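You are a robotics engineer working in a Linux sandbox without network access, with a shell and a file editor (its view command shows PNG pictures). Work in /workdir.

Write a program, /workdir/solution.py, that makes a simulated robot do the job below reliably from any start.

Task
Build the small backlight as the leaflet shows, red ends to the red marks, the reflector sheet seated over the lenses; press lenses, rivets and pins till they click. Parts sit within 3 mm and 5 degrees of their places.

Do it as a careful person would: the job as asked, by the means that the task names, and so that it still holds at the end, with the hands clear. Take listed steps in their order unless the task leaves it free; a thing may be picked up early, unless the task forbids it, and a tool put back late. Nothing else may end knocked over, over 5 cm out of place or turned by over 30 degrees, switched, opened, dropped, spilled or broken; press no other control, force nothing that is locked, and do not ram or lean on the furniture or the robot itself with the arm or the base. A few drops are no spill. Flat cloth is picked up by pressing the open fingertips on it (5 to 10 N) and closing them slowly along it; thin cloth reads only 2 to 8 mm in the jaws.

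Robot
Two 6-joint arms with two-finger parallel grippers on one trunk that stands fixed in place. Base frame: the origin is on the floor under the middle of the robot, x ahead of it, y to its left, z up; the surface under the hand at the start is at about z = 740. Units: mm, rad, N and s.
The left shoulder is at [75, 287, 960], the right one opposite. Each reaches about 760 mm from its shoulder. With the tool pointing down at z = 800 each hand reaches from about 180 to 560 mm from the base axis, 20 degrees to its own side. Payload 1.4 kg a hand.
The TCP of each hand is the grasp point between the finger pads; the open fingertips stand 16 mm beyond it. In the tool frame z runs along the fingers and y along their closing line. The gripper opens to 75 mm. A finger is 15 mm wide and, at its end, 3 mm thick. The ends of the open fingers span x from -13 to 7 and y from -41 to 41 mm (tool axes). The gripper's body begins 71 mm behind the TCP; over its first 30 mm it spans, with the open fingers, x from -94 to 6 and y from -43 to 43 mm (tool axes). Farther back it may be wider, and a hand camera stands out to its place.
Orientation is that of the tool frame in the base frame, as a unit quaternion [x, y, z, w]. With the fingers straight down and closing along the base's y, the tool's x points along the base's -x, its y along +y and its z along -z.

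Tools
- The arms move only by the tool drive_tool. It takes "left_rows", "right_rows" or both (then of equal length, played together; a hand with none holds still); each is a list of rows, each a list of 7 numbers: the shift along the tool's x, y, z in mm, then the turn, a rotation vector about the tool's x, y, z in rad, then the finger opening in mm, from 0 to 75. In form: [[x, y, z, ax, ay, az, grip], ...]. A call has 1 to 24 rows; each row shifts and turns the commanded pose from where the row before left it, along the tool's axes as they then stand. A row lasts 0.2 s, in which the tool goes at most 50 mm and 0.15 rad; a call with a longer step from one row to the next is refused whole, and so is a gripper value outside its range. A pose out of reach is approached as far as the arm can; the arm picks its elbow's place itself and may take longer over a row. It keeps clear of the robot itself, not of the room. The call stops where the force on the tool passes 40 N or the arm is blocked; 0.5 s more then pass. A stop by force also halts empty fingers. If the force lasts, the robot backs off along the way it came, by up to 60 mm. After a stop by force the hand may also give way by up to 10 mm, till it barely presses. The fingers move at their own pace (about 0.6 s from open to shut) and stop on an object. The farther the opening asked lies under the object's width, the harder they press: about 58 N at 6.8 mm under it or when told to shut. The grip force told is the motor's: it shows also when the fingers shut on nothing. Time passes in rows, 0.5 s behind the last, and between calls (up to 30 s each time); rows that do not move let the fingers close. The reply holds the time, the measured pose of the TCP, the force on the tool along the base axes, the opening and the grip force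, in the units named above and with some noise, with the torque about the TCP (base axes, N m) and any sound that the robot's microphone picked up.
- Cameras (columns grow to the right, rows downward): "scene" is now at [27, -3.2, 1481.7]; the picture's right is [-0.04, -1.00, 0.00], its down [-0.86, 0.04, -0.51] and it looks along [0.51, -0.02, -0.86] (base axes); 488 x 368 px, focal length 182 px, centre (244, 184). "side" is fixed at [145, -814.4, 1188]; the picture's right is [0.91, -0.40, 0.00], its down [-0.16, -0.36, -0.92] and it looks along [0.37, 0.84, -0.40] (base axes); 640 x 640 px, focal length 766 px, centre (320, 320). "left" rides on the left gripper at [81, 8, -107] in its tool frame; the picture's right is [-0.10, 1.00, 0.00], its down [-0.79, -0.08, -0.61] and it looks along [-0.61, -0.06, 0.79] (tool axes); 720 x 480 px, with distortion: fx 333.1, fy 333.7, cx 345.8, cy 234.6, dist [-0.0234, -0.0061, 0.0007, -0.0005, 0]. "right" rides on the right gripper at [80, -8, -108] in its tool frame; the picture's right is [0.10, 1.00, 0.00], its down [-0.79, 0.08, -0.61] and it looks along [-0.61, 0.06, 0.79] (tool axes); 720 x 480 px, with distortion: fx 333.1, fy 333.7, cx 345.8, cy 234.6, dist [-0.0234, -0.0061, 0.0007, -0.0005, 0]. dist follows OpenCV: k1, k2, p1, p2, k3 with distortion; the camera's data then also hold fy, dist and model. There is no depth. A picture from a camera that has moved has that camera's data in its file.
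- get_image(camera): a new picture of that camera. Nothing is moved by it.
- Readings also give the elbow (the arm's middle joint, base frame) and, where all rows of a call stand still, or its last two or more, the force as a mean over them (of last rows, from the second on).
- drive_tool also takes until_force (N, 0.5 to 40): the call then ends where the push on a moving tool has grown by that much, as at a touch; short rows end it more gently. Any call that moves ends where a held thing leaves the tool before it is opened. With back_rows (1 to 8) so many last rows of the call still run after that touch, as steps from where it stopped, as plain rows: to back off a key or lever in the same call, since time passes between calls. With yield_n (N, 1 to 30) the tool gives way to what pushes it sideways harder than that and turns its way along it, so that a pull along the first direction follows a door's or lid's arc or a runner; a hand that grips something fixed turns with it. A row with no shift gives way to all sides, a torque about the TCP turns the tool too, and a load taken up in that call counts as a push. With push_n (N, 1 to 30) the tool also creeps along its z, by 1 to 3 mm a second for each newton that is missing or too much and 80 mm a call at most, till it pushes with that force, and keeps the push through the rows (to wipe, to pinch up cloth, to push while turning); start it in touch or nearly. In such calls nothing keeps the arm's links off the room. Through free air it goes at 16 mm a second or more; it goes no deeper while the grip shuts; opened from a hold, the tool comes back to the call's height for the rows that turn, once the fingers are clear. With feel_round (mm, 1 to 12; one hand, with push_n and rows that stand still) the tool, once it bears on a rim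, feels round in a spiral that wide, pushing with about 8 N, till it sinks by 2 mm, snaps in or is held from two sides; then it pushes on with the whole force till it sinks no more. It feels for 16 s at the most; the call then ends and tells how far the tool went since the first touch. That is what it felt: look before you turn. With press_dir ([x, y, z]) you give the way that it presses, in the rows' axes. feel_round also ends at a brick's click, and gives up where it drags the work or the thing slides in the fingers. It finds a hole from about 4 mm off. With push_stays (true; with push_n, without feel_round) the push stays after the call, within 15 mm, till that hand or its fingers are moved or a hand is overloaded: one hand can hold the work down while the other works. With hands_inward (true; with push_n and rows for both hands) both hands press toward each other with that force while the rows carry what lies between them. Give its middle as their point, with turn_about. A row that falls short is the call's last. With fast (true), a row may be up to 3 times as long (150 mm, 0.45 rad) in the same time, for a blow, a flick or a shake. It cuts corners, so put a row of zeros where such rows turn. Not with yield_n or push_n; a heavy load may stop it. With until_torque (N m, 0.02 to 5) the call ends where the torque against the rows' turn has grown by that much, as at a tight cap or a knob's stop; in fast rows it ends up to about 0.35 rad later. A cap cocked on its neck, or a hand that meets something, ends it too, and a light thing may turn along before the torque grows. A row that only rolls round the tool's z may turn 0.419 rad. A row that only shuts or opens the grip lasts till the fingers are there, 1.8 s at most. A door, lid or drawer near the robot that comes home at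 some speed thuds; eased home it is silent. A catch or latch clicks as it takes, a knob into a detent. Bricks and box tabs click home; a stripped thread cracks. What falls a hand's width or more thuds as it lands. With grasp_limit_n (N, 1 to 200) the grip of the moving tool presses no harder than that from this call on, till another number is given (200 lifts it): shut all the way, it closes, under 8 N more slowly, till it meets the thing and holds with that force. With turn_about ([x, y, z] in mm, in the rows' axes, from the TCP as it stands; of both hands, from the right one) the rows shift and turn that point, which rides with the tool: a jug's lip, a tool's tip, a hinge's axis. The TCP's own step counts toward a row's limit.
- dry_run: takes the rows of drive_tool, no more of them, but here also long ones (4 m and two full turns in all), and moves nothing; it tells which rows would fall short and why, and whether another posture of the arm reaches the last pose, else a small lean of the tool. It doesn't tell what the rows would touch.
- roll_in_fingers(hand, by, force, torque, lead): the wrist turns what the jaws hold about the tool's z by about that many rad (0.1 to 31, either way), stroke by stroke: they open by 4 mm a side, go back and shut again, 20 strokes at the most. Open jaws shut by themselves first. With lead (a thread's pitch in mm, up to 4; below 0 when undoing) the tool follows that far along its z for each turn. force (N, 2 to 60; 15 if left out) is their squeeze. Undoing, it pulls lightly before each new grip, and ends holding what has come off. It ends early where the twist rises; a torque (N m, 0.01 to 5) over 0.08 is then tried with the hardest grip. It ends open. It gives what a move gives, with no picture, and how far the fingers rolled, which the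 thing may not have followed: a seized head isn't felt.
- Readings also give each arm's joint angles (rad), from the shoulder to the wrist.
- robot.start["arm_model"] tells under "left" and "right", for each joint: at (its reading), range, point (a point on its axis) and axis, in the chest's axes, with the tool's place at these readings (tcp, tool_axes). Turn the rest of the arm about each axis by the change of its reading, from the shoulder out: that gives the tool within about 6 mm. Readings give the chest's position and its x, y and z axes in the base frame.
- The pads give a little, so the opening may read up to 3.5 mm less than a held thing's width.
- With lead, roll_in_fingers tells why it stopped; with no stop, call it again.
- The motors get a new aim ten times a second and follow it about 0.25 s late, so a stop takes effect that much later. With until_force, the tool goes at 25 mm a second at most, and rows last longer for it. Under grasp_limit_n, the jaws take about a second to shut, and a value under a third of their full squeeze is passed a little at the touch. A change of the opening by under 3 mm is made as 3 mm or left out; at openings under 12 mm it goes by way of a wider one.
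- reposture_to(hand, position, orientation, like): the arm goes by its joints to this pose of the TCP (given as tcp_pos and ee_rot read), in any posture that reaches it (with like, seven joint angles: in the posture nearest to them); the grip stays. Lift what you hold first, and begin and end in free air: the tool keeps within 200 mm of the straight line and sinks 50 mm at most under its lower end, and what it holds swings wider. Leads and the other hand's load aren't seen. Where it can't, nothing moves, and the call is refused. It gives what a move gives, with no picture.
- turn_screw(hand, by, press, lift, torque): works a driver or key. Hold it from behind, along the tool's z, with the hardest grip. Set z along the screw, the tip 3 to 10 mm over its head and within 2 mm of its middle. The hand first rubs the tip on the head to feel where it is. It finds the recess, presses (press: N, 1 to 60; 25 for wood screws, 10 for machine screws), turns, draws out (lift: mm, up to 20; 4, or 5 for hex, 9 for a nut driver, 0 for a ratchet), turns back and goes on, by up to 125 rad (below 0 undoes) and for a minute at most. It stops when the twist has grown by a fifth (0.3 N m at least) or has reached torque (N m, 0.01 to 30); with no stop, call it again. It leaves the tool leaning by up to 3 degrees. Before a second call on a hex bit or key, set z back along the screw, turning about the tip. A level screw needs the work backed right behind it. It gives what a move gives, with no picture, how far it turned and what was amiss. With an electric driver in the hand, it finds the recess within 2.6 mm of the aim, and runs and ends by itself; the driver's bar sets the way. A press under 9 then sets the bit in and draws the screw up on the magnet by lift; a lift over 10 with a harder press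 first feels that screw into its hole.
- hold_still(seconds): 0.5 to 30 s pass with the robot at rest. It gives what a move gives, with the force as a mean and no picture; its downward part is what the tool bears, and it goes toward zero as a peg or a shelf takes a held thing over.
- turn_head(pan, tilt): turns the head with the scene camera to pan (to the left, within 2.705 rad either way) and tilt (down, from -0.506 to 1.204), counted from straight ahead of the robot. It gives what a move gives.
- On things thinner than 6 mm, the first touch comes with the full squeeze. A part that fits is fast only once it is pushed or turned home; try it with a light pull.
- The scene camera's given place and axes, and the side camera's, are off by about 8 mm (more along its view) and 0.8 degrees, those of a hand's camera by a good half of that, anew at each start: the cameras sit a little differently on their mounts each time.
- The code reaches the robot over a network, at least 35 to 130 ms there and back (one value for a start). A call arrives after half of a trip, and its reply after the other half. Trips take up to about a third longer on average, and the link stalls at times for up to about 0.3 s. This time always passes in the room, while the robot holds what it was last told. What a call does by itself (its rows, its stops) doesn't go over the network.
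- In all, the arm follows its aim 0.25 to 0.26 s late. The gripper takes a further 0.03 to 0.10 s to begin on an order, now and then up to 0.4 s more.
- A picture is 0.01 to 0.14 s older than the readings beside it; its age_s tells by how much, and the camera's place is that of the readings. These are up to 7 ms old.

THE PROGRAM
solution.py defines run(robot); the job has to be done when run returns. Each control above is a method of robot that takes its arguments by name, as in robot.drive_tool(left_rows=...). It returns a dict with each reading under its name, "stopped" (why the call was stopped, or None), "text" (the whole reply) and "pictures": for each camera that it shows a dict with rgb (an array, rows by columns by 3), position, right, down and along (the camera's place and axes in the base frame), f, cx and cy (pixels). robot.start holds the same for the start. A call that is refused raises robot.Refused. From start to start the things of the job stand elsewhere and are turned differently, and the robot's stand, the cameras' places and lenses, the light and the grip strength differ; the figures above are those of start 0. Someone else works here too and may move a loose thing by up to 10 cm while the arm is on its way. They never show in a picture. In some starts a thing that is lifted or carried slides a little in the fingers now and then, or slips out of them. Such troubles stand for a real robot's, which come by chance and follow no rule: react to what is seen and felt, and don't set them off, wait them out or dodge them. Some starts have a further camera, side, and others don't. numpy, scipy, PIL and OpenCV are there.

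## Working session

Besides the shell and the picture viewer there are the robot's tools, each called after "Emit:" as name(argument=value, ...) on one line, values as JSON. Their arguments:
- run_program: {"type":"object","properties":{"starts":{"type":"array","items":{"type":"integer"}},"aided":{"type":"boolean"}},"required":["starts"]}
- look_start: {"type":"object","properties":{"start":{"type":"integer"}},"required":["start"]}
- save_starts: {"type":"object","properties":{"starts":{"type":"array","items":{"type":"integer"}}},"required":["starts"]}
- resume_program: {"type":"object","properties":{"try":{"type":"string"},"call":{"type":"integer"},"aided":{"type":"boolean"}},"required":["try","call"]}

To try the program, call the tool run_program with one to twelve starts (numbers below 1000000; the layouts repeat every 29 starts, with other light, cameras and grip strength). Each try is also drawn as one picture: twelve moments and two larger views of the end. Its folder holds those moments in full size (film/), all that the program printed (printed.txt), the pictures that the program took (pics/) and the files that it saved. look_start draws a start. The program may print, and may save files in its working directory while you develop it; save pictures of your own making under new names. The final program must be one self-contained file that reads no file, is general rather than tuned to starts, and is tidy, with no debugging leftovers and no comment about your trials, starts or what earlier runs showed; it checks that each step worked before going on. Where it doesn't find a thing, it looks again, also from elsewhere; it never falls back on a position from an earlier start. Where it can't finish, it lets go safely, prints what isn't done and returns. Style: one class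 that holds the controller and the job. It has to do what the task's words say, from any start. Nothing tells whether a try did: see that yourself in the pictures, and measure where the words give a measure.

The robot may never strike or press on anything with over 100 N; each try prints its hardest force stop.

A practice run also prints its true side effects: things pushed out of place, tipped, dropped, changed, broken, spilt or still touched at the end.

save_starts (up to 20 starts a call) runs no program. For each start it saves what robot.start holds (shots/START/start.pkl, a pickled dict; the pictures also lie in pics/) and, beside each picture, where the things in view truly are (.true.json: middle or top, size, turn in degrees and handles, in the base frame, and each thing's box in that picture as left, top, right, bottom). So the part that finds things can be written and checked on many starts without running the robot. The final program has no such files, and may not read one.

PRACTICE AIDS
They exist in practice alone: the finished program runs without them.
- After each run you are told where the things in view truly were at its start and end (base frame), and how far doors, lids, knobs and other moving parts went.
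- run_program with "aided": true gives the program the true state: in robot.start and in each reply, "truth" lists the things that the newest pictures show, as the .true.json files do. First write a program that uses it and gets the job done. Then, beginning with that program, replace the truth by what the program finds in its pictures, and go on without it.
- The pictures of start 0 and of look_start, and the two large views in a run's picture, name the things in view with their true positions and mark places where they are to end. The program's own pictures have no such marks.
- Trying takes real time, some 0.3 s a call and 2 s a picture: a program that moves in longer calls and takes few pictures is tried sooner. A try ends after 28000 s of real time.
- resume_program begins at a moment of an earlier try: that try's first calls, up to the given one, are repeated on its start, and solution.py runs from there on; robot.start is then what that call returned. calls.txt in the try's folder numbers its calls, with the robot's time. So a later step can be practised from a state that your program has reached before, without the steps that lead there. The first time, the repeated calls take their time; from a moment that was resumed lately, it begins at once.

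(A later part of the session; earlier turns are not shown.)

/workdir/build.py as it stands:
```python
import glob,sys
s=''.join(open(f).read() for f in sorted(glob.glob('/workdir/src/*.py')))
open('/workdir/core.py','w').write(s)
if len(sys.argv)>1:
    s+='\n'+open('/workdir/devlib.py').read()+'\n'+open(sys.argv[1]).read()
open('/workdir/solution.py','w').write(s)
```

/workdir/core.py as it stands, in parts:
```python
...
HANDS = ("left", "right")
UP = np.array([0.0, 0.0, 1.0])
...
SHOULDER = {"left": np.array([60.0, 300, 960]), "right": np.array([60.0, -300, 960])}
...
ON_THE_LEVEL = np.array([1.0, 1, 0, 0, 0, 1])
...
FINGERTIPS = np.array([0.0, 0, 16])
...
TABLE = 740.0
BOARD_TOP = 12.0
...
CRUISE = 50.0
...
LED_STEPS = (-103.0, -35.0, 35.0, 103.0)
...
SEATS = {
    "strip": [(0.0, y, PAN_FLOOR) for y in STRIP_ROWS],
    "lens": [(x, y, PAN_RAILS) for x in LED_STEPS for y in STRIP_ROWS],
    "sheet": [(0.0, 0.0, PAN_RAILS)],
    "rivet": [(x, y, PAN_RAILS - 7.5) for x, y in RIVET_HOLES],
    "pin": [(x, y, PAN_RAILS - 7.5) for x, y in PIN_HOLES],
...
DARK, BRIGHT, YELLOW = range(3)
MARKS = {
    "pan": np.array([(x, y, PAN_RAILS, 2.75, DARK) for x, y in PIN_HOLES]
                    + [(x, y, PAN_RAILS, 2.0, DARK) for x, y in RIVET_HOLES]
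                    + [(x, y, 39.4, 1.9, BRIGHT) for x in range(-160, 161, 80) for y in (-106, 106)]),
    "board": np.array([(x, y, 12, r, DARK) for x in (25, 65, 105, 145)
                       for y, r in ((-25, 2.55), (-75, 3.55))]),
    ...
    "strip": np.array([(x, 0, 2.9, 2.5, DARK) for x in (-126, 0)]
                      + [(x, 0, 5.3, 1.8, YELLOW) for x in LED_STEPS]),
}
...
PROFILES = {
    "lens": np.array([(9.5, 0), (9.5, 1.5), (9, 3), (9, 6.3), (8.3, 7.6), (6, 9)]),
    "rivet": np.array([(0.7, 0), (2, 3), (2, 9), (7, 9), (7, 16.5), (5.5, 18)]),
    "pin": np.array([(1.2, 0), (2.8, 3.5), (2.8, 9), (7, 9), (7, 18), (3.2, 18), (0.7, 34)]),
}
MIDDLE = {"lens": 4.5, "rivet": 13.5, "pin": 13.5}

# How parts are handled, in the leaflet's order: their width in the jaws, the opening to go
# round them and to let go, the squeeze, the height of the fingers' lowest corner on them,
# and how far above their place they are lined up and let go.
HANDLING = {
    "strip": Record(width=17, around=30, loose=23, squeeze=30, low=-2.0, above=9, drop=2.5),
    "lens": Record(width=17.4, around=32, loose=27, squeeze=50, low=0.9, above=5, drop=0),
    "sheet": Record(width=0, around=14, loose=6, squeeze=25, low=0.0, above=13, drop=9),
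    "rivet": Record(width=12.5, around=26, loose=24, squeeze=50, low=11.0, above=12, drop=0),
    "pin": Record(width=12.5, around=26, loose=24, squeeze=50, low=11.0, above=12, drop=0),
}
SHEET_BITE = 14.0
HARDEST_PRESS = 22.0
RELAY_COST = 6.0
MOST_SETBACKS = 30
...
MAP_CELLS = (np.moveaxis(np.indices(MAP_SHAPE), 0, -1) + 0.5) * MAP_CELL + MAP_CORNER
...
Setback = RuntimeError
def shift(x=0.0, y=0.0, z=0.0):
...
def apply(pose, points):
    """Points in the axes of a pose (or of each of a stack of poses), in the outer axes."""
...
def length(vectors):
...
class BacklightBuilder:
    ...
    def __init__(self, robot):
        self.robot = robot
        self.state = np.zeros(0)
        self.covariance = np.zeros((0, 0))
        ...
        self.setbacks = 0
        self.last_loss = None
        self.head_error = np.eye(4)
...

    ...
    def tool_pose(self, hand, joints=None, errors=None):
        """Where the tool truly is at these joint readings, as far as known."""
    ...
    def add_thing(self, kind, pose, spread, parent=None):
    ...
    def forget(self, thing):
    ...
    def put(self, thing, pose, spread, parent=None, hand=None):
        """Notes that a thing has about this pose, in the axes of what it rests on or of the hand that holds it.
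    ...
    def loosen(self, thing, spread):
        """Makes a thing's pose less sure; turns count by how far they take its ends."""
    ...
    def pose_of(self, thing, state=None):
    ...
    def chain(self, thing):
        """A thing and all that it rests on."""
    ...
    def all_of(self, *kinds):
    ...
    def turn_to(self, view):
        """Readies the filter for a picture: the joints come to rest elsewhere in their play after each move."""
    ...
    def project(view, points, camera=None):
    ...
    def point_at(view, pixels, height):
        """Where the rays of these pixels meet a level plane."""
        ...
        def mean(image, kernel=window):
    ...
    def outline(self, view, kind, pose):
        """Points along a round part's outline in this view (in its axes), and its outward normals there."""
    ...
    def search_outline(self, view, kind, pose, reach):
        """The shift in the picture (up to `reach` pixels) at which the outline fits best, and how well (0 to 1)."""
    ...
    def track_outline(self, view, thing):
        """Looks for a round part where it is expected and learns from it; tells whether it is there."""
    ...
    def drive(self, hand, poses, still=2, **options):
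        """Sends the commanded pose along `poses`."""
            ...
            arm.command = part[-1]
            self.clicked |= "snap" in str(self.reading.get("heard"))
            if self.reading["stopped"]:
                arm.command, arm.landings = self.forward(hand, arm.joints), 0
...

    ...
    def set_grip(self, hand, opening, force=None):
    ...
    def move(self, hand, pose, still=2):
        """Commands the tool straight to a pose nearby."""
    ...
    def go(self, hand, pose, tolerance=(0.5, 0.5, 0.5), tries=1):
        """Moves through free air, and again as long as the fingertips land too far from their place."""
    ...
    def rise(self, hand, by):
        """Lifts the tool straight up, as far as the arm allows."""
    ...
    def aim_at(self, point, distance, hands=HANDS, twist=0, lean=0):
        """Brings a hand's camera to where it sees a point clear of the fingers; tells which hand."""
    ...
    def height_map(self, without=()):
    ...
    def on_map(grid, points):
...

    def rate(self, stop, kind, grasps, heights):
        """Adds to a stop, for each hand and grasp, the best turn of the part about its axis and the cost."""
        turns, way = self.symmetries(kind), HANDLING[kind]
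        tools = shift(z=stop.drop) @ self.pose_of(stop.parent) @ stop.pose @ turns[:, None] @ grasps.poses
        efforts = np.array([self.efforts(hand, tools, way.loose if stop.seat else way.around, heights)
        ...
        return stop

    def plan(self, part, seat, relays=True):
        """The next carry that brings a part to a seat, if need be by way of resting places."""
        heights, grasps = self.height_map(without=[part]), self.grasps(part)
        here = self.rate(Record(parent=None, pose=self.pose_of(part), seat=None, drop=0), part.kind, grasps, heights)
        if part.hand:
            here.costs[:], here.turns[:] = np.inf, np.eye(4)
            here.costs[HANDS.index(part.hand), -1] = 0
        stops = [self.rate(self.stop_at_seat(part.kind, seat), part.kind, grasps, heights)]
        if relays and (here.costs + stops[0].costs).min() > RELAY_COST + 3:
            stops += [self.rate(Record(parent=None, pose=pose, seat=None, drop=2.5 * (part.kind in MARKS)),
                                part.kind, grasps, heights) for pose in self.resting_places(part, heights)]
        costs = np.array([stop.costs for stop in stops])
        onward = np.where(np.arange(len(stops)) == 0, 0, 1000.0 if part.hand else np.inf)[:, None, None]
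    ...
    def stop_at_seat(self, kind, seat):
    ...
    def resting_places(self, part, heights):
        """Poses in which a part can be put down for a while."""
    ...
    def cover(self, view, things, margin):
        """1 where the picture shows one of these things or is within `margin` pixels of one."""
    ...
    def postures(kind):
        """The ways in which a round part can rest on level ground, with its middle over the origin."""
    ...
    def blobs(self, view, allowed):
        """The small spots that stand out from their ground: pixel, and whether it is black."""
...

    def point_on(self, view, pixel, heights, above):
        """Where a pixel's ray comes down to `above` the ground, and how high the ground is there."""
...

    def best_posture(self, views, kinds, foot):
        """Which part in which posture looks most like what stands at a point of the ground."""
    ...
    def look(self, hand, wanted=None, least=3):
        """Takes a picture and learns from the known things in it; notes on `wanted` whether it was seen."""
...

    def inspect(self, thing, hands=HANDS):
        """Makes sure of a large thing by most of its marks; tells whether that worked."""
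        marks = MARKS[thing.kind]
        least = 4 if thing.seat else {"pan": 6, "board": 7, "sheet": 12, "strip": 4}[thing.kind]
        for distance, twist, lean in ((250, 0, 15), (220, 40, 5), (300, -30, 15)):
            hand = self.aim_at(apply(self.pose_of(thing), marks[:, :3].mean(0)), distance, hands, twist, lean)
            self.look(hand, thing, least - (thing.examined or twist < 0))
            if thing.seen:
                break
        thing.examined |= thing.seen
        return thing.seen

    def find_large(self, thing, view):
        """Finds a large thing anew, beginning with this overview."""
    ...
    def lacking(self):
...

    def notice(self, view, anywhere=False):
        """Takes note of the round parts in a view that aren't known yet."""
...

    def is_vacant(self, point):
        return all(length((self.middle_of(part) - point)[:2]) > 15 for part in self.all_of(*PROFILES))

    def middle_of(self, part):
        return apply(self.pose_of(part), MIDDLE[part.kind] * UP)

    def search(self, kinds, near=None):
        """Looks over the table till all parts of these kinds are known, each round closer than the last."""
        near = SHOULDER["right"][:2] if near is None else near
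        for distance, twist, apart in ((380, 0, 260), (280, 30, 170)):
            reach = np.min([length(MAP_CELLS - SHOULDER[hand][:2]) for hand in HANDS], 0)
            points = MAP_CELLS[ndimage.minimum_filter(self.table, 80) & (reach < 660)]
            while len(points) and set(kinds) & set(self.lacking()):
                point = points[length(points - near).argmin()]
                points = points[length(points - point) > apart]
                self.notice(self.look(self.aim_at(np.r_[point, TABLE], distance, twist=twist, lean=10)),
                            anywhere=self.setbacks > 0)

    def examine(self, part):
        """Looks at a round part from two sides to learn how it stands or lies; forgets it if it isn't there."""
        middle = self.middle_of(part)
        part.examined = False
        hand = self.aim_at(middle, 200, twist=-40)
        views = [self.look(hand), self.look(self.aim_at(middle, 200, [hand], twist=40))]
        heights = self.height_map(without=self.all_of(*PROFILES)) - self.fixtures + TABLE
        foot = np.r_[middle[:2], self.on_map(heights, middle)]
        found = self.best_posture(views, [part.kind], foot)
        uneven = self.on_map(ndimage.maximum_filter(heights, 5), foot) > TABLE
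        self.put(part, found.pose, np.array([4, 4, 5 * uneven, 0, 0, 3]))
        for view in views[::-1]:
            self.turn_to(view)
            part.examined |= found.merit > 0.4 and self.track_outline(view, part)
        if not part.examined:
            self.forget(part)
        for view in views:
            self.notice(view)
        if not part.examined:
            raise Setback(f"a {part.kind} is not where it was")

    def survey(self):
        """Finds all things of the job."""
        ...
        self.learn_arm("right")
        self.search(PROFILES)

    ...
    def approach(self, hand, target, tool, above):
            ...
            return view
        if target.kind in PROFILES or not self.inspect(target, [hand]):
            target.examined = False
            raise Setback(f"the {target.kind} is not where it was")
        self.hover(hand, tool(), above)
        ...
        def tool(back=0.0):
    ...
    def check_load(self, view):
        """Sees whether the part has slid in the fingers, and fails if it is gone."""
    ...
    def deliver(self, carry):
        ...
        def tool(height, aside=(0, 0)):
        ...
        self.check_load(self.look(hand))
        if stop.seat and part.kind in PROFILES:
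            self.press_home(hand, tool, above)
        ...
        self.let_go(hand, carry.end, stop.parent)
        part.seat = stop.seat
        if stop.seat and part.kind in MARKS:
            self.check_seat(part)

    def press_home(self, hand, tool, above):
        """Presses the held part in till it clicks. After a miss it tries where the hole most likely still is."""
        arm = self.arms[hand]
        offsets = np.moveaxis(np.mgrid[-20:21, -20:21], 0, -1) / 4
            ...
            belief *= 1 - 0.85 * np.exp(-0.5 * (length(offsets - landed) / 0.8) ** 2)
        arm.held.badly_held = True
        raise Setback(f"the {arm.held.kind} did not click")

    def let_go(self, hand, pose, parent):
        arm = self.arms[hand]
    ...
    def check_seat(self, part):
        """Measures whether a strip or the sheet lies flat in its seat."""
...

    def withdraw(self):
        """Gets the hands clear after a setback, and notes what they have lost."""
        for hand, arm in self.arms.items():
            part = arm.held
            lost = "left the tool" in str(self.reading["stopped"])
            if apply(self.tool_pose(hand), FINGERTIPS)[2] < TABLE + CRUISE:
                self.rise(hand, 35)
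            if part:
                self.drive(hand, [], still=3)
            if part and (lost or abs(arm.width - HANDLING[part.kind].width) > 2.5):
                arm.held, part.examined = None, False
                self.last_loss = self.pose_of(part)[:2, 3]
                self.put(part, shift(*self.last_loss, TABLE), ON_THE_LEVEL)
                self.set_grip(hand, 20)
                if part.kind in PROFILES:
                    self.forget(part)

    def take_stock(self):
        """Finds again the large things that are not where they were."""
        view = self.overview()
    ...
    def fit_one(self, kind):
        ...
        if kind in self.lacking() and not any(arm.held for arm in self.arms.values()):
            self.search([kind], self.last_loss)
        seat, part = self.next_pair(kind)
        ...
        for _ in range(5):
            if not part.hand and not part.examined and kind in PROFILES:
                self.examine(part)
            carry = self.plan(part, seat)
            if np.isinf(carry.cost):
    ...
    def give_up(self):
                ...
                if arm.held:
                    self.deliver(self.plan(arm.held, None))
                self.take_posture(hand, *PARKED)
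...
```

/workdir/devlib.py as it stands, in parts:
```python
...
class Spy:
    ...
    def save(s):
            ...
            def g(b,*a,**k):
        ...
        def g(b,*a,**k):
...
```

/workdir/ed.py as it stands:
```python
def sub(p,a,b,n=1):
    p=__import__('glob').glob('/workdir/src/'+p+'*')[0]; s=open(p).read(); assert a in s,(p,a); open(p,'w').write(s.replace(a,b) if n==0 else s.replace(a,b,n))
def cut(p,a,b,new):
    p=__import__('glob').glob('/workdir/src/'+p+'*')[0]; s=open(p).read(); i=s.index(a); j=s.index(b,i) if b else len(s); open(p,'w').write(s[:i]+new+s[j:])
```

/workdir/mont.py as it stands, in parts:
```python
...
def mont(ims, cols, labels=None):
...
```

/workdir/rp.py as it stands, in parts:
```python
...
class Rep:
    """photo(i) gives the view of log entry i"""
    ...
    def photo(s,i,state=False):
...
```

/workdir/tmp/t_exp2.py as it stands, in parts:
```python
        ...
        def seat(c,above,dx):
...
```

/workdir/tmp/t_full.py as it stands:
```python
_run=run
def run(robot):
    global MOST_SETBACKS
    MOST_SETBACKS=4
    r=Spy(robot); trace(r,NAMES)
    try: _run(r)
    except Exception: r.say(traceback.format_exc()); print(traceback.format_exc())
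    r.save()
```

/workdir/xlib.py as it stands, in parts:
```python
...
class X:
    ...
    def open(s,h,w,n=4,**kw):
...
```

View /workdir/tmp/m.png

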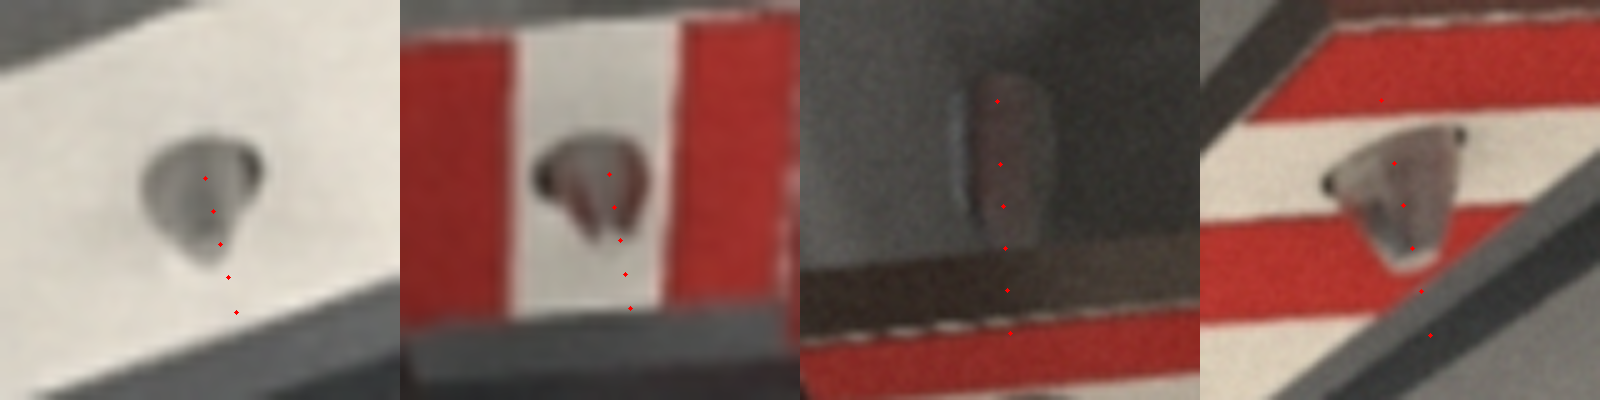

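```bash
cd /workdir && cat > tmp/e.py <<'E'
import sys; sys.path.insert(0,'/workdir')
from ed import *
sub('00','''                      + [(x, 0, 5.3, 1.8, YELLOW) for x in LED_STEPS]),''','''                      + [(x, 0, 3.0, 2.2, YELLOW) for x in (-16, 16)]
                      + [(x, 0, 5.3, 1.8, YELLOW) for x in LED_STEPS]),''')
cut('00','# How parts are handled','SHEET_BITE','''# How parts are handled, in the leaflet's order: their width in the jaws, the opening to go
# round them and to let go, the squeeze, the height of the fingers' lowest corner on them,
# how far above their seat they are lined up and let go, and the hardest push on them.
HANDLING = {
    "strip": Record(width=17, around=30, loose=23, squeeze=30, low=-2.0, above=12.5, drop=2.5, push=7),
    "lens": Record(width=17.4, around=32, loose=27, squeeze=50, low=2.2, above=5, drop=0, push=22),
    "sheet": Record(width=0, around=14, loose=6, squeeze=25, low=0.0, above=13, drop=9, push=0),
    "rivet": Record(width=12.5, around=26, loose=24, squeeze=50, low=11.5, above=12, drop=0, push=22),
    "pin": Record(width=12.5, around=26, loose=24, squeeze=50, low=11.5, above=12, drop=0, push=22),
}
''')
sub('00','HARDEST_PRESS = 22.0\n','')
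sub('40','''            self.clicked |= "snap" in str(self.reading.get("heard"))
''','''            sounds = str(self.reading.get("heard"))
            if "snap" in sounds or "pop" in sounds:
                self.clicked = sounds.rfind("snap") > sounds.rfind("pop")
''')
sub('45','tools = shift(z=stop.drop) @','tools = shift(z=stop.drop + slack) @')
sub('45','def rate(self, stop, kind, grasps, heights):','def rate(self, stop, kind, grasps, heights, slack=0):')
cut('45','    def plan(self','        costs = np.array([stop','''    def plan(self, part, seat, relays=True):
        """The next carry that brings a part to a seat, if need be by way of resting places."""
        heights, grasps, slack = self.height_map(without=[part]), self.grasps(part), 3 * bool(part.hand)
        here = self.rate(Record(parent=None, pose=self.pose_of(part), seat=None, drop=0), part.kind, grasps, heights)
        if part.hand:
            here.costs[:], here.turns[:] = np.inf, np.eye(4)
            here.costs[HANDS.index(part.hand), -1] = 0
        stops = [self.rate(self.stop_at_seat(part.kind, seat), part.kind, grasps, heights, slack)]
        if relays and (here.costs + stops[0].costs).min() > RELAY_COST + 3:
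            stops += [self.rate(Record(parent=None, pose=pose, seat=None, drop=2.5 * (part.kind in MARKS)),
                                part.kind, grasps, heights, slack) for pose in self.resting_places(part, heights)]
''')
cut('50','    def point_on','    def best_posture','''    def ground_map(self):
        """The heights of the level surfaces that a round part can rest on."""
        return np.minimum(self.height_map(without=self.all_of(*PROFILES)) - self.fixtures, BOARD_TOP) + TABLE

    def foot_under(self, view, pixel, ground):
        """The point of the ground on which a round part stands whose middle shows at this pixel."""
        levels = np.arange(TABLE + BOARD_TOP, TABLE - 0.5, -1)
        points = self.point_at(view, np.tile(pixel, (len(levels), 1)), levels + 11)
        first = np.argmax(self.on_map(ground, points) >= levels - 0.5)
        return np.r_[points[first, :2], levels[first]]

''')
cut('50','    def best_posture',None,'''    def best_posture(self, views, kinds, pixel, ground):
        """Which part in which posture looks most like what shows at a pixel of the first view."""
        offers, foot = [], self.foot_under(views[0], pixel, ground)
        scale = views[0].focal[0] / length(foot - views[0].camera[:3, 3])
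        for kind in kinds:
            sunk = [shift(z=-9)] * int(kind != "lens" and foot[2] > TABLE)
            for number, posture in enumerate(self.postures(kind) + sunk):
                height = apply(posture, MIDDLE[kind] * UP)[2]
                pose = shift(*self.point_at(views[0], pixel, foot[2] + height)[0] - height * UP) @ posture
                aside, merit = self.search_outline(views[0], kind, pose, 8 * scale)
                pose = shift(*self.point_at(views[0], pixel + aside, foot[2] + height)[0] - height * UP) @ posture
                merits = [merit] + [self.search_outline(view, kind, pose, 3 * scale)[1] for view in views[1:]]
                offers.append(Record(kind=kind, pose=pose, middle=apply(pose, MIDDLE[kind] * UP),
                                     merit=np.mean(merits) + 0.06 * (number == 0)))
        return max(offers, key=lambda offer: offer.merit)

''')
cut('55','    def inspect','    def find_large','''    def inspect(self, thing, hands=HANDS):
        """Makes sure of a thing by a look from above; tells whether that worked."""
        least = 4 if thing.seat else {"pan": 6, "board": 7, "sheet": 12}.get(thing.kind, 5)
        middle = MARKS[thing.kind][:, :3].mean(0) if thing.kind in MARKS else MIDDLE[thing.kind] * UP
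        for distance, twist, lean in ((250, 0, 15), (220, 40, 5), (300, -30, 15)):
            hand = self.aim_at(apply(self.pose_of(thing), middle), distance, hands, twist, lean)
            self.look(hand, thing, least - (thing.examined or twist < 0))
            if thing.seen:
                break
        thing.examined = thing.seen
        return thing.seen

''')
cut('55','    def notice','    def survey','''    def is_vacant(self, point):
        return all(length((apply(self.pose_of(part), MIDDLE[part.kind] * UP) - point)[:2]) > 12
                   for part in self.all_of(*PROFILES))

    def sightings(self, views, around, within):
        """What looks like round parts that aren't known yet, in the first of these views and near a point."""
        view, ground = views[0], self.ground_map()
        plain = tuple(MARKS) if self.setbacks else ("board",)
        allowed = 1 - self.cover(view, [thing for thing in self.things if thing.kind not in plain], 1)
        for pixel, black in self.blobs(view, allowed):
            foot = self.foot_under(view, pixel, ground)
            sight = view.camera[:3, 3] - foot
            kinds = [kind for kind in self.lacking() if (kind == "rivet") == black]
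            if kinds and length((foot - around)[:2]) < within and sight[2] > 0.4 * length(sight):
                found = self.best_posture(views, kinds, pixel, ground)
                if found.merit > 0.55 and self.is_vacant(found.middle):
                    yield found

    def examine(self, point):
        """Looks at a spot from two sides and takes note of the round parts there."""
        hand = self.aim_at(point, 210, twist=-35)
        views = [self.look(hand), self.look(self.aim_at(point, 210, [hand], twist=35))]
        for found in itertools.chain(self.sightings(views, point, 80), self.sightings(views[::-1], point, 80)):
            part = self.add_thing(found.kind, found.pose, 3 * ON_THE_LEVEL)
            for view in views:
                self.turn_to(view)
                part.examined |= self.track_outline(view, part)
            if not part.examined:
                self.forget(part)

    def search(self, kinds):
        """Looks over the table till all parts of these kinds are known, each round closer than the last."""
        reach = np.min([length(MAP_CELLS - SHOULDER[hand][:2]) for hand in HANDS], 0)
        for distance, twist, apart in ((380, 0, 260), (280, 30, 170)):
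            points, examined = MAP_CELLS[ndimage.minimum_filter(self.table, 80) & (reach < 660)], []
            while len(points) and set(kinds) & set(self.lacking()):
                point = np.r_[points[length(points - self.last_loss).argmin()], TABLE]
                points = points[length(points - point[:2]) > apart]
                view = self.look(self.aim_at(point, distance, twist=twist, lean=10))
                for hint in sorted(self.sightings([view], point, 350), key=lambda hint: -hint.merit):
                    known = [self.pose_of(part)[:3, 3] for part in self.all_of(hint.kind)]
                    if hint.kind in self.lacking() and all(length((hint.middle - spot)[:2]) > 20 for spot in examined + known):
                        self.examine(hint.middle)
                        examined.append(hint.middle)

''')
sub('00','self.last_loss = None','self.last_loss = SHOULDER["right"][:2]')
sub('55','self.search(PROFILES)','self.search(list(PROFILES))')
sub('60','''        if target.kind in PROFILES or not self.inspect(target, [hand]):
            target.examined = False
''','''        if not self.inspect(target, [hand]):
''')
cut('60','        if stop.seat and part.kind in PROFILES:','        else:','''        if stop.seat and way.push:
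            self.press_home(hand, tool)
''')
cut('60','    def press_home','    def let_go','''    def press_home(self, hand, tool):
        """Presses the held part into its seat. After a miss it tries where the seat most likely still is."""
        arm = self.arms[hand]
        part, way = arm.held, HANDLING[arm.held.kind]

        def off_seat():
            return apply(self.tool_pose(hand), FINGERTIPS) - apply(tool(0), FINGERTIPS)

        def is_home():
            return self.clicked if part.kind in PROFILES else off_seat()[2] < 4.5

        offsets = np.moveaxis(np.mgrid[-20:21, -20:21], 0, -1) / 4
        belief = np.exp(-0.5 * (length(offsets) / 1.3) ** 2 - 0.5 * (offsets @ tool(0)[:2, 1] / 0.9) ** 2)
        self.clicked = False
        for attempt in range(6):
            aim = offsets.reshape(-1, 2)[ndimage.gaussian_filter(belief, 2.5).argmax()]
            self.go(hand, tool(way.above, aim), (0.7, 0.7, 2), 3)
            if attempt % 2:
                self.loosen(self.pan, 0.5 * ON_THE_LEVEL)
                self.check_load(self.look(hand))
            unloaded, height = arm.force[2], way.above - 4
            self.go(hand, tool(height, aim), (0.5, 0.5, 3), 3)
            landed = off_seat()[:2]
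            while not is_home() and arm.force[2] - unloaded < way.push and height > -40:
                height -= np.clip((way.push - 2 - arm.force[2] + unloaded) / 2.4, 3, 6.5)
                self.move(hand, tool(height, aim))
            if is_home() and height < -6:
                self.move(hand, tool(height / 2, aim), still=0)
            if is_home():
                self.loosen(self.pan, 0.3 * ON_THE_LEVEL)
                return
            belief *= 1 - 0.85 * np.exp(-0.5 * (length(offsets - landed) / 0.8) ** 2)
        part.badly_held = True
        raise Setback(f"the {part.kind} did not go home")

''')
sub('60','''        part.seat = stop.seat
        if stop.seat and part.kind in MARKS:
            self.check_seat(part)
''','''        part.seat = stop.seat
        if stop.seat and part.kind in MARKS:
            self.check_seat(part)
        elif stop.seat and not self.clicked:
            part.seat = None
            raise Setback(f"the {part.kind} has come off again")
''')
cut('60','    def withdraw','    def take_stock','''    def withdraw(self):
        """Gets the hands clear after a setback, and notes what they have lost."""
        for hand, arm in self.arms.items():
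            part = arm.held
            lost = "left the tool" in str(self.reading["stopped"])
            if apply(self.tool_pose(hand), FINGERTIPS)[2] < TABLE + CRUISE:
                self.rise(hand, 35)
            if part:
                self.drive(hand, [], still=3)
            if part and (lost or abs(arm.width - HANDLING[part.kind].width) > 2.5):
                arm.held, part.examined = None, False
                self.put(part, shift(*self.pose_of(part)[:2, 3], TABLE), ON_THE_LEVEL)
                self.set_grip(hand, 20)
        for part in self.all_of(*PROFILES):
            if not part.examined:
                self.last_loss = self.pose_of(part)[:2, 3]
                self.forget(part)

''')
sub('60','self.search([kind], self.last_loss)','self.search([kind])')
sub('60','''            if not part.hand and not part.examined and kind in PROFILES:
                self.examine(part)
''','')
sub('70','''                    self.deliver(self.plan(arm.held, None))''','''                    arm.held.badly_held = True
                    self.deliver(self.plan(arm.held, SEATS[arm.held.kind][0]))''')
E
python3 tmp/e.py && python3 build.py tmp/t_full.py && cat > tmp/a.py <<'E'
import sys,time; sys.path.insert(0,'/workdir')
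from rp import *
for run in ('012_start0','012_start1'):
  R=Rep(run)
  for i in R.pics[11:16]:
    v=R.photo(i,True); b=R.b; b.things=[t for t in b.things if t.kind not in('rivet','pin')]; t=time.time()
    print(i,[(f.kind,f.middle.round().tolist(),round(f.merit,2),round(f.pose[2,2],1)) for f in b.sightings([v],v.camera[:3,3],600)],time.time()-t)
E
python3 tmp/a.py | sed 's/np.float..//g'
```

```text
28 [('pin', [276.0, -196.0, 754.0], (0.76), (1.0)), ('rivet', [340.0, -366.0, 754.0], (0.98), (1.0)), ('pin', [377.0, -348.0, 754.0], (0.83), (1.0)), ('pin', [477.0, -399.0, 754.0], (0.73), (1.0))] 0.6113860607147217
30 [('rivet', [690.0, -122.0, 747.0], (0.89), (0.0)), ('rivet', [691.0, -122.0, 747.0], (0.89), (0.0)), ('rivet', [767.0, -178.0, 747.0], (0.82), (0.0)), ('rivet', [765.0, -177.0, 747.0], (0.83), (0.0))] 0.6782407760620117
32 [('pin', [546.0, -382.0, 754.0], (0.9), (1.0)), ('rivet', [644.0, 74.0, 748.0], (0.87), (0.6)), ('rivet', [687.0, -119.0, 748.0], (0.9), (0.6))] 0.9052591323852539
34 [('pin', [481.0, -398.0, 754.0], (0.98), (1.0)), ('pin', [547.0, -382.0, 754.0], (0.97), (1.0)), ('rivet', [683.0, -121.0, 754.0], (0.88), (1.0)), ('rivet', [763.0, -172.0, 747.0], (0.85), (0.0))] 1.4050216674804688
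38 [] 0.29879117012023926
28 [('pin', [424.0, -234.0, 754.0], (0.82), (1.0)), ('pin', [612.0, -210.0, 754.0], (0.73), (1.0))] 0.3883340358734131
31 [('rivet', [649.0, 147.0, 747.0], (0.85), (0.0)), ('rivet', [660.0, 83.0, 747.0], (0.85), (0.0)), ('pin', [663.0, -11.0, 747.0], (0.64), (0.0)), ('rivet', [659.0, 83.0, 747.0], (0.84), (0.0))] 1.2201740741729736
34 [('rivet', [610.0, 251.0, 748.0], (0.91), (0.6)), ('rivet', [616.0, -312.0, 754.0], (0.96), (1.0)), ('pin', [614.0, -209.0, 754.0], (0.88), (1.0)), ('rivet', [640.0, 145.0, 754.0], (0.82), (1.0)), ('rivet', [657.0, 88.0, 747.0], (0.85), (0.0)), ('pin', [650.0, -7.0, 754.0], (0.75), (1.0))] 0.9268004894256592
37 [('rivet', [642.0, 146.0, 748.0], (0.88), (0.6))] 0.3695840835571289
39 [('pin', [425.0, -234.0, 754.0], (0.62), (1.0)), ('rivet', [611.0, 244.0, 748.0], (0.87), (0.6)), ('rivet', [618.0, -319.0, 748.0], (0.86), (0.6)), ('pin', [612.0, -209.0, 754.0], (0.59), (1.0)), ('rivet', [642.0, 145.0, 748.0], (0.9), (0.6)), ('pin', [647.0, -126.0, 747.0], (0.63), (0.0)), ('rivet', [652.0, 81.0, 748.0], (0.91), (0.6)), ('pin', [648.0, -8.0, 754.0], (0.75), (1.0))] 4.296788692474365
```

Emit:
run_program(starts=[0,5], aided=true)

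```text
start 0: the program ran to its end; ended at 935 s after 639 calls; force stops 2, the hardest at 40 N; side effects: none; picture: runs/013_start0/film.png
truly, at the start (base frame, mm): small backlight pan middle [487.0, 126.0, 759.0], turned -87.0 degrees; short backlight strip middle [455.0, -123.0, 765.0], turned 0.0 degrees; short backlight strip middle [455.0, -173.0, 765.0], turned 0.0 degrees; small reflector sheet middle [473.0, 517.0, 753.0], turned 159.0 degrees; clip-on lens middle [310.0, -230.0, 765.0], turned -90.0 degrees; clip-on lens middle [352.0, -230.0, 765.0], turned -90.0 degrees; clip-on lens middle [394.0, -230.0, 765.0], turned -90.0 degrees; clip-on lens middle [436.0, -230.0, 765.0], turned -90.0 degrees; clip-on lens middle [310.0, -280.0, 765.0], turned -90.0 degrees; clip-on lens middle [352.0, -280.0, 765.0], turned -90.0 degrees; clip-on lens middle [394.0, -280.0, 765.0], turned -90.0 degrees; clip-on lens middle [436.0, -280.0, 765.0], turned -90.0 degrees; push rivet middle [641.0, 73.0, 749.0], turned -132.0 degrees; push rivet middle [682.0, -120.0, 749.0], turned 154.0 degrees; push rivet middle [341.0, -365.0, 749.0], turned 163.0 degrees; push rivet middle [756.0, -175.0, 749.0], turned -159.0 degrees
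truly, at the end (base frame, mm): small backlight pan middle [487.0, 126.0, 759.0], turned -87.0 degrees; short backlight strip middle [522.0, 127.0, 751.0], turned -87.0 degrees; short backlight strip middle [454.0, 123.0, 751.0], turned -87.0 degrees; small reflector sheet middle [489.0, 126.0, 764.0], turned 93.0 degrees; clip-on lens middle [524.0, 92.0, 755.0], turned -56.0 degrees; clip-on lens middle [519.0, 162.0, 755.0], turned -46.0 degrees; clip-on lens middle [515.0, 229.0, 755.0], turned -34.0 degrees; clip-on lens middle [528.0, 24.0, 755.0], turned -67.0 degrees; clip-on lens middle [447.0, 226.0, 755.0], turned -45.0 degrees; clip-on lens middle [452.0, 158.0, 755.0], turned -97.0 degrees; clip-on lens middle [456.0, 88.0, 755.0], turned -47.0 degrees; clip-on lens middle [460.0, 20.0, 755.0], turned -47.0 degrees; push rivet middle [655.0, 155.0, 749.0], turned 31.0 degrees; push rivet middle [550.0, 59.0, 753.0], turned 174.0 degrees; push rivet middle [542.0, 198.0, 753.0], turned 156.0 degrees; push rivet middle [756.0, -175.0, 749.0], turned -159.0 degrees
Setback: the lens did not go home
Setback: the lens did not go home
Setback: the rivet did not come into the jaws
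Setback: stopped in row 4 (right hand): the force on the tool passed its limit at 40 N (the readings are from after the stop); the commanded pose is now the measured one
Setback: stopped in row 13 (right hand): the force on the tool passed its limit at 40 N (the readings are from after the stop); the commanded pose is now the measured one
Stopped because stopped in row 13 (right hand): the force on the tool passed its limit at 40 N (the readings are from after the stop); the commanded pose is now the measured one. Not fitted: 2 x rivet, 4 x pin

start 5: the program ran to its end; ended at 1069 s after 784 calls; force stops 0; side effects: none; picture: runs/013_start5/film.png
truly, at the start (base frame, mm): small backlight pan middle [433.0, 212.0, 759.0], turned -94.0 degrees; short backlight strip middle [405.0, -23.0, 765.0], turned 0.0 degrees; short backlight strip middle [405.0, -73.0, 765.0], turned 0.0 degrees; small reflector sheet middle [446.0, 579.0, 753.0], turned 3.0 degrees; clip-on lens middle [260.0, -130.0, 765.0], turned -90.0 degrees; clip-on lens middle [302.0, -130.0, 765.0], turned -90.0 degrees; clip-on lens middle [344.0, -130.0, 765.0], turned -90.0 degrees; clip-on lens middle [386.0, -130.0, 765.0], turned -90.0 degrees; clip-on lens middle [260.0, -180.0, 765.0], turned -90.0 degrees; clip-on lens middle [302.0, -180.0, 765.0], turned -90.0 degrees; clip-on lens middle [344.0, -180.0, 765.0], turned -90.0 degrees; clip-on lens middle [386.0, -180.0, 765.0], turned -90.0 degrees; push rivet middle [471.0, -316.0, 749.0], turned -41.0 degrees; push rivet middle [534.0, -245.0, 749.0], turned -17.0 degrees; push rivet middle [632.0, 3.0, 749.0], turned 136.0 degrees; push rivet middle [306.0, -254.0, 749.0], turned 78.0 degrees
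truly, at the end (base frame, mm): small backlight pan middle [433.0, 212.0, 759.0], turned -94.0 degrees; short backlight strip middle [467.0, 209.0, 751.0], turned -94.0 degrees; short backlight strip middle [400.0, 213.0, 751.0], turned -94.0 degrees; small reflector sheet middle [434.0, 211.0, 764.0], turned -93.0 degrees; clip-on lens middle [461.0, 106.0, 755.0], turned -42.0 degrees; clip-on lens middle [465.0, 174.0, 755.0], turned -41.0 degrees; clip-on lens middle [474.0, 311.0, 755.0], turned -34.0 degrees; clip-on lens middle [393.0, 110.0, 755.0], turned -64.0 degrees; clip-on lens middle [469.0, 243.0, 755.0], turned -23.0 degrees; clip-on lens middle [397.0, 178.0, 755.0], turned -54.0 degrees; clip-on lens middle [406.0, 316.0, 755.0], turned -34.0 degrees; clip-on lens middle [402.0, 248.0, 755.0], turned -43.0 degrees; push rivet middle [370.0, 144.0, 753.0], turned -17.0 degrees; push rivet middle [488.0, 137.0, 753.0], turned 20.0 degrees; push rivet middle [379.0, 284.0, 753.0], turned 162.0 degrees; push rivet middle [496.0, 276.0, 753.0], turned 144.0 degrees
Setback: the lens did not go home
Setback: the lens did not go home
The backlight is built.
```

```bash
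cd /workdir; cat > dv.sh <<'E'
#!/bin/bash
# dv.sh run [from to]: condensed log
if [ -n "$2" ]; then awk -v a=$2 -v b=$3 '{n=substr($1,2)+0} n>=a&&n<=b' runs/$1/dev.txt | sed 's/  */ /g' | cut -c1-${4:-170}; else
grep -E "EXC|HEARD [^s]|STOPPED|Trace|Error|real| \+ [rp]i|forget|give_up" runs/$1/dev.txt | sed 's/  */ /g' | cut -c1-170; fi
E
chmod +x dv.sh; ./dv.sh 013_start0; ./dv.sh 013_start5
```

```text
[32 64s] + rivet#22[ 340.8 -365.9 740. ]y0t0
[32 64s] + pin#23[ 378.1 -347. 740. ]y0t0
[36 71s] + pin#24[ 275.1 -195. 740. ]y0t0
[40 79s] + pin#25[ 479.2 -397.5 740. ]y0t0
[40 79s] + pin#26[ 545.9 -381.3 740. ]y0t0
[48 94s] + rivet#27[ 682.8 -119. 740. ]y0t0
[53 108s] + rivet#28[640.3 72.9 740. ]y0t0
[60 124s] + rivet#29[ 756.2 -175.1 740. ]y0t0
[200 315s] EXC RuntimeError('the lens did not go home')
[367 532s] EXC RuntimeError('the lens did not go home')
[574 818s] EXC RuntimeError('the rivet did not come into the jaws')
[575 819s] forget rivet#28[640.1 73.3 740. ]y-0t0
[585 839s] + rivet#30[654.7 155.6 758. ]y180t180
[602 871s] STOPPED stopped in row 4 (right hand): the force on the tool passed its limit at 40 N (the readings are from after the stop); the commanded pose is now the mea
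[603 871s] EXC RuntimeError('stopped in row 4 (right hand): the force on the tool passed its limit at 40 N (the readings are from after the stop); the commanded pose is n
[636 929s] STOPPED stopped in row 13 (right hand): the force on the tool passed its limit at 40 N (the readings are from after the stop); the commanded pose is now the me
[637 929s] EXC RuntimeError('stopped in row 13 (right hand): the force on the tool passed its limit at 40 N (the readings are from after the stop); the commanded pose is 
[637 929s] give_up
[639 935s] real 1391 cpu 69
[37 82s] + rivet#22[ 533.7 -245.1 740. ]y0t0
[41 90s] + pin#23[ 441.3 -257.9 740. ]y0t0
[41 90s] + rivet#24[ 470.7 -315.7 740. ]y0t0
[45 97s] + rivet#25[ 305.5 -253.6 740. ]y0t0
[53 111s] + pin#26[ 643.1 -104.3 740. ]y0t0
[57 118s] + rivet#27[632.7 3.4 740. ]y0t0
[65 136s] + pin#28[286.9 117.6 740. ]y0t0
[69 143s] + pin#29[588.1 205.6 740. ]y0t0
[190 295s] EXC RuntimeError('the lens did not go home')
[292 420s] EXC RuntimeError('the lens did not go home')
[784 1069s] real 1625 cpu 74
```

```bash
cd /workdir; cat > ps.py <<'E'
"""press statistics"""
import sys,re
num=lambda s:[float(x) for x in re.findall(r'-?\d+\.?\d*(?:e-?\d+)?',s)]
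for run in sys.argv[1:]:
    print(run); mode=None; last=None
    for l in open(f'/workdir/runs/{run}/dev.txt'):
        n=l.split()[0][1:] if l[0]=='[' else 0; t=l.split(']',1)[-1].strip()
        if t.startswith('pick'): w=t.split(); head=f"{n} {w[1][0]} {w[2].split('[')[0]} {re.search('lean.?.?',t)[0]} {t.split('->')[1].replace('.0','')}"; mode='pick'
        elif t.startswith('mv'):
            last=num(t)
            if mode=='press': seq.append(last)
        elif t.startswith('grip') and mode=='pick': g=num(t); head+=f" w{g[2]} g[{g[3]-last[0]:.1f} {g[4]-last[1]:.1f} {g[5]-last[2]:.1f}]"; mode=None
        elif t.startswith('press_home'): mode='press'; seq=[]
        elif mode=='press' and (t.startswith('let_go') or t.startswith('EXC')):
            z0=seq[0][2]; out=''
            for k,s in enumerate(seq):
                if k and s[2]<seq[k-1][2]-1 and (k+1==len(seq) or seq[k+1][2]>s[2]+1): out+=f" ({s[0]+s[3]-seq[0][0]:.1f} {s[1]+s[4]-seq[0][1]:.1f} z{s[2]+s[5]-z0:.1f} F{s[8]:.0f})"
            print(' ',head,out,'OK' if t[0]=='l' else 'FAIL'); mode=None
E
python3 ps.py 013_start0 013_start5
```

```text
013_start0
  60 l strip#12 lean35  (0, 34, 8) w17.0 g[0.6 1.2 0.2]  (-0.2 -0.3 z-8.8 F1) OK
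  87 l strip#13 lean40  (0, -34, 8) w17.0 g[-1.2 0.7 -1.0]  (-0.3 -1.0 z-8.0 F10) OK
  113 r lens#20 lean24  (103, 34, 11) w17.4 g[0.3 -0.2 -0.1]  (0.4 0.1 z-9.6 F24) OK
  137 l lens#14 lean32  (35, 34, 11) w17.6 g[-0.5 -0.8 0.0]  (-0.3 -0.4 z-7.3 F23) (-0.4 -0.3 z-7.9 F27) (0.1 -0.6 z-7.1 F21) (-0.1 0.3 z-8.1 F24) (13.4 -6.4 z-9.5 F21) (0.0 -0.5 z-8.1 F22) FAIL
  212 l lens#14 lean20  (35, 34, 11) w17.6 g[0.8 0.0 -0.4]  (-1.2 -0.8 z-8.2 F22) OK
  235 r lens#21 lean16  (103, -34, 11) w17.9 g[0.6 0.2 0.1]  (-0.9 -0.2 z-8.4 F18) OK
  256 l lens#16 lean36  (-35, 34, 11) w17.6 g[0.0 -0.1 -0.1]  (-0.2 0.8 z-7.7 F30) (0.0 -0.1 z-8.0 F27) (16.0 -3.7 z-9.1 F22) (-0.4 0.3 z-8.4 F24) OK
  309 l lens#18 lean40  (-103, 34, 11) w17.6 g[0.7 -1.3 0.4]  (-0.2 -1.7 z-7.8 F27) (-0.4 -0.5 z-8.0 F25) (2.0 -1.5 z-7.2 F25) (-0.2 -0.3 z-7.8 F24) (0.3 -1.2 z-8.1 F26) (-0.3 -1.2 z-8.4 F25) FAIL
  379 l lens#18 lean12  (-103, 34, 11) w17.6 g[0.0 0.6 -0.5]  (-0.8 0.2 z-7.9 F18) OK
  401 r lens#19 lean20  (35, -34, 11) w17.9 g[0.1 -0.3 -0.3]  (-0.7 -0.5 z-9.8 F20) OK
  425 r lens#17 lean32  (-35, -34, 11) w17.6 g[0.6 0.6 -0.2]  (-0.8 1.0 z-11.0 F23) (-0.3 -1.8 z-9.3 F22) (-1.4 -0.4 z-9.2 F22) (-0.6 0.5 z-12.2 F25) OK
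  485 l lens#15 lean40  (-103, -34, 11) w17.3 g[-0.3 -0.6 0.3]  (0.3 -1.0 z-7.5 F29) OK
  536 r rivet#27 lean40  (70, 59, 3.5) w12.5 g[1.7 1.1 0.5]  (-1.2 -0.9 z-16.9 F21) OK
  585 r rivet#22 lean48  (-70, 59, 3.5) w12.5 g[0.1 0.3 -0.2]  (1.8 2.8 z-18.3 F21) OK
013_start5
  69 l strip#12 lean5   (0, 34, 8) w17.3 g[-0.6 -0.9 -0.2]  (0.2 1.0 z-9.5 F1) OK
  93 l strip#13 lean15  (0, -34, 8) w16.9 g[1.3 -0.3 -0.1]  (0.1 -0.4 z-9.3 F6) OK
  121 l lens#14 lean12  (103, 34, 11) w17.5 g[0.4 -0.1 0.0]  (-0.4 1.2 z-7.7 F26) (-1.5 1.8 z-7.7 F22) (-0.4 1.7 z-8.1 F25) (-0.3 -0.4 z-8.0 F24) (-1.5 0.3 z-8.1 F24) (0.6 0.5 z-8.2 F24) FAIL
  202 l lens#14 lean8   (103, 34, 11) w17.3 g[-0.5 0.3 -0.7]  (-0.7 -0.2 z-7.0 F14) OK
  223 l lens#16 lean16  (35, 34, 11) w17.5 g[-0.6 -0.7 -1.4]  (-1.7 0.8 z-8.0 F24) (-1.0 0.4 z-8.0 F22) (-0.8 0.4 z-7.6 F21) (0.9 0.0 z-6.6 F22) (0.3 0.4 z-7.1 F24) (1.1 0.9 z-6.9 F23) FAIL
  304 l lens#16 lean8   (35, 34, 11) w17.5 g[0.6 0.1 -0.4]  (-0.7 -0.3 z-8.0 F22) OK
  326 l lens#18 lean20  (-103, 34, 11) w17.7 g[0.4 0.8 -0.2]  (-0.6 0.5 z-8.5 F19) OK
  348 l lens#15 lean20  (-35, 34, 11) w17.3 g[-0.8 0.7 -1.2]  (-1.1 1.1 z-8.3 F26) OK
  371 r lens#20 lean20  (103, -34, 11) w17.7 g[0.4 -0.4 -1.3]  (-0.6 -0.6 z-9.4 F22) OK
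  400 l lens#17 lean20  (35, -34, 11) w17.7 g[0.2 -0.6 -0.7]  (-0.9 0.1 z-7.0 F24) (-0.0 -0.4 z-5.4 F22) (-1.7 0.7 z-8.7 F27) OK
  441 l lens#19 lean24  (-103, -34, 11) w17.7 g[1.4 -0.2 -1.1]  (-0.3 -0.3 z-6.6 F21) OK
  466 l lens#21 lean28  (-35, -34, 11) w17.5 g[-0.4 0.3 0.9]  (1.1 0.4 z-4.5 F23) (1.1 -0.9 z-4.9 F27) (-0.9 -0.9 z-6.0 F23) (-0.4 0.3 z-7.0 F29) (-0.6 -0.2 z-6.4 F27) (-1.4 0.9 z-8.3 F29) OK
  554 r rivet#22 lean32  (70, 59, 3.5) w12.3 g[1.1 0.6 0.4]  (-1.0 0.6 z-17.2 F20) OK
  584 l rivet#25 lean36  (-70, 59, 3.5) w12.5 g[-0.6 -0.7 -0.2]  (0.1 0.4 z-14.4 F19) OK
  615 r rivet#24 lean20  (70, -59, 3.5) w12.3 g[1.7 0.0 0.7]  (-0.3 0.1 z-15.3 F15) OK
  636 l rivet#27 lean40  (-70, -59, 3.5) w12.3 g[0.7 0.3 -0.3]  (0.6 0.4 z-13.3 F23) OK
  663 l pin#28 lean12  (125, 0, 3.5) w12.3 g[0.2 -0.1 -0.2]  (-0.9 -1.1 z-7.5 F21) (-1.6 0.5 z-12.9 F10) OK
  696 l pin#29 lean20  (69, 0, 3.5) w12.5 g[-0.1 -1.3 0.8]  (-0.5 0.7 z-13.2 F11) OK
  720 l pin#23 lean48  (-125, 0, 3.5) w12.3 g[0.1 0.0 -0.8]  (-0.2 1.0 z-11.8 F9) OK
  747 r pin#26 lean48  (-69, 0, 3.5) w12.3 g[0.5 1.1 2.6]  (0.1 1.9 z-15.6 F13) OK
```

View /workdir/runs/013_start5/film.png

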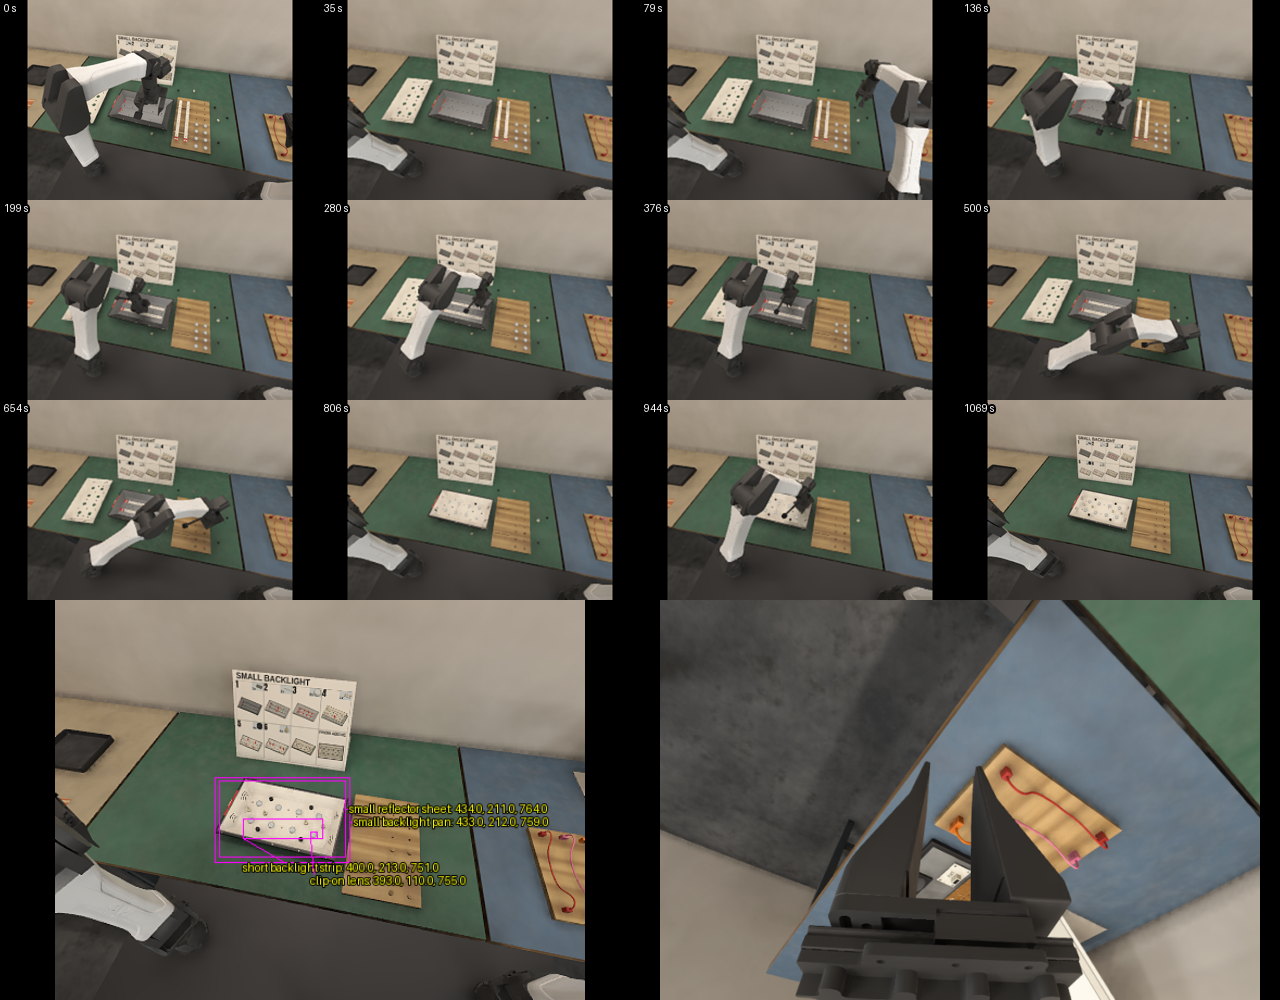

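```bash
cd /workdir && cat > held.py <<'E'
"""held.py run kind [from to]: crops of all pictures in which a part of that kind is held"""
import sys; from rp import *
R=Rep(sys.argv[1]); ims=[]; lo,hi=map(int,sys.argv[3:5]) if len(sys.argv)>3 else (0,9999)
for i in R.pics:
    if not lo<=i<=hi: continue
    v=R.photo(i,True); b=R.b; t=b.arms[v.hand].held
    if not t or t.kind!=sys.argv[2]: continue
    c=b.project(v,[0,0,13],b.arms[v.hand].mount).astype(int); s=3; H=32
    im=cv2.resize(v.rgb[c[1]-H:c[1]+H,c[0]-H:c[0]+H].astype('u1'),None,fx=s,fy=s,interpolation=cv2.INTER_CUBIC); P=b.pose_of(t)
    for p in b.project(v,apply(P,b.outline(v,t.kind,P)[0][::3])): cv2.circle(im,tuple((((p-c+H+.5)*s-.5)*16).astype(int)),10,(255,0,0),-1,cv2.LINE_AA,4)
    cv2.putText(im,str(i),(2,14),0,.5,(255,255,0),2); ims.append(im)
save('m',mont(ims[:48],8))
E
python3 held.py 013_start5 lens
```

```text
(no output)
```

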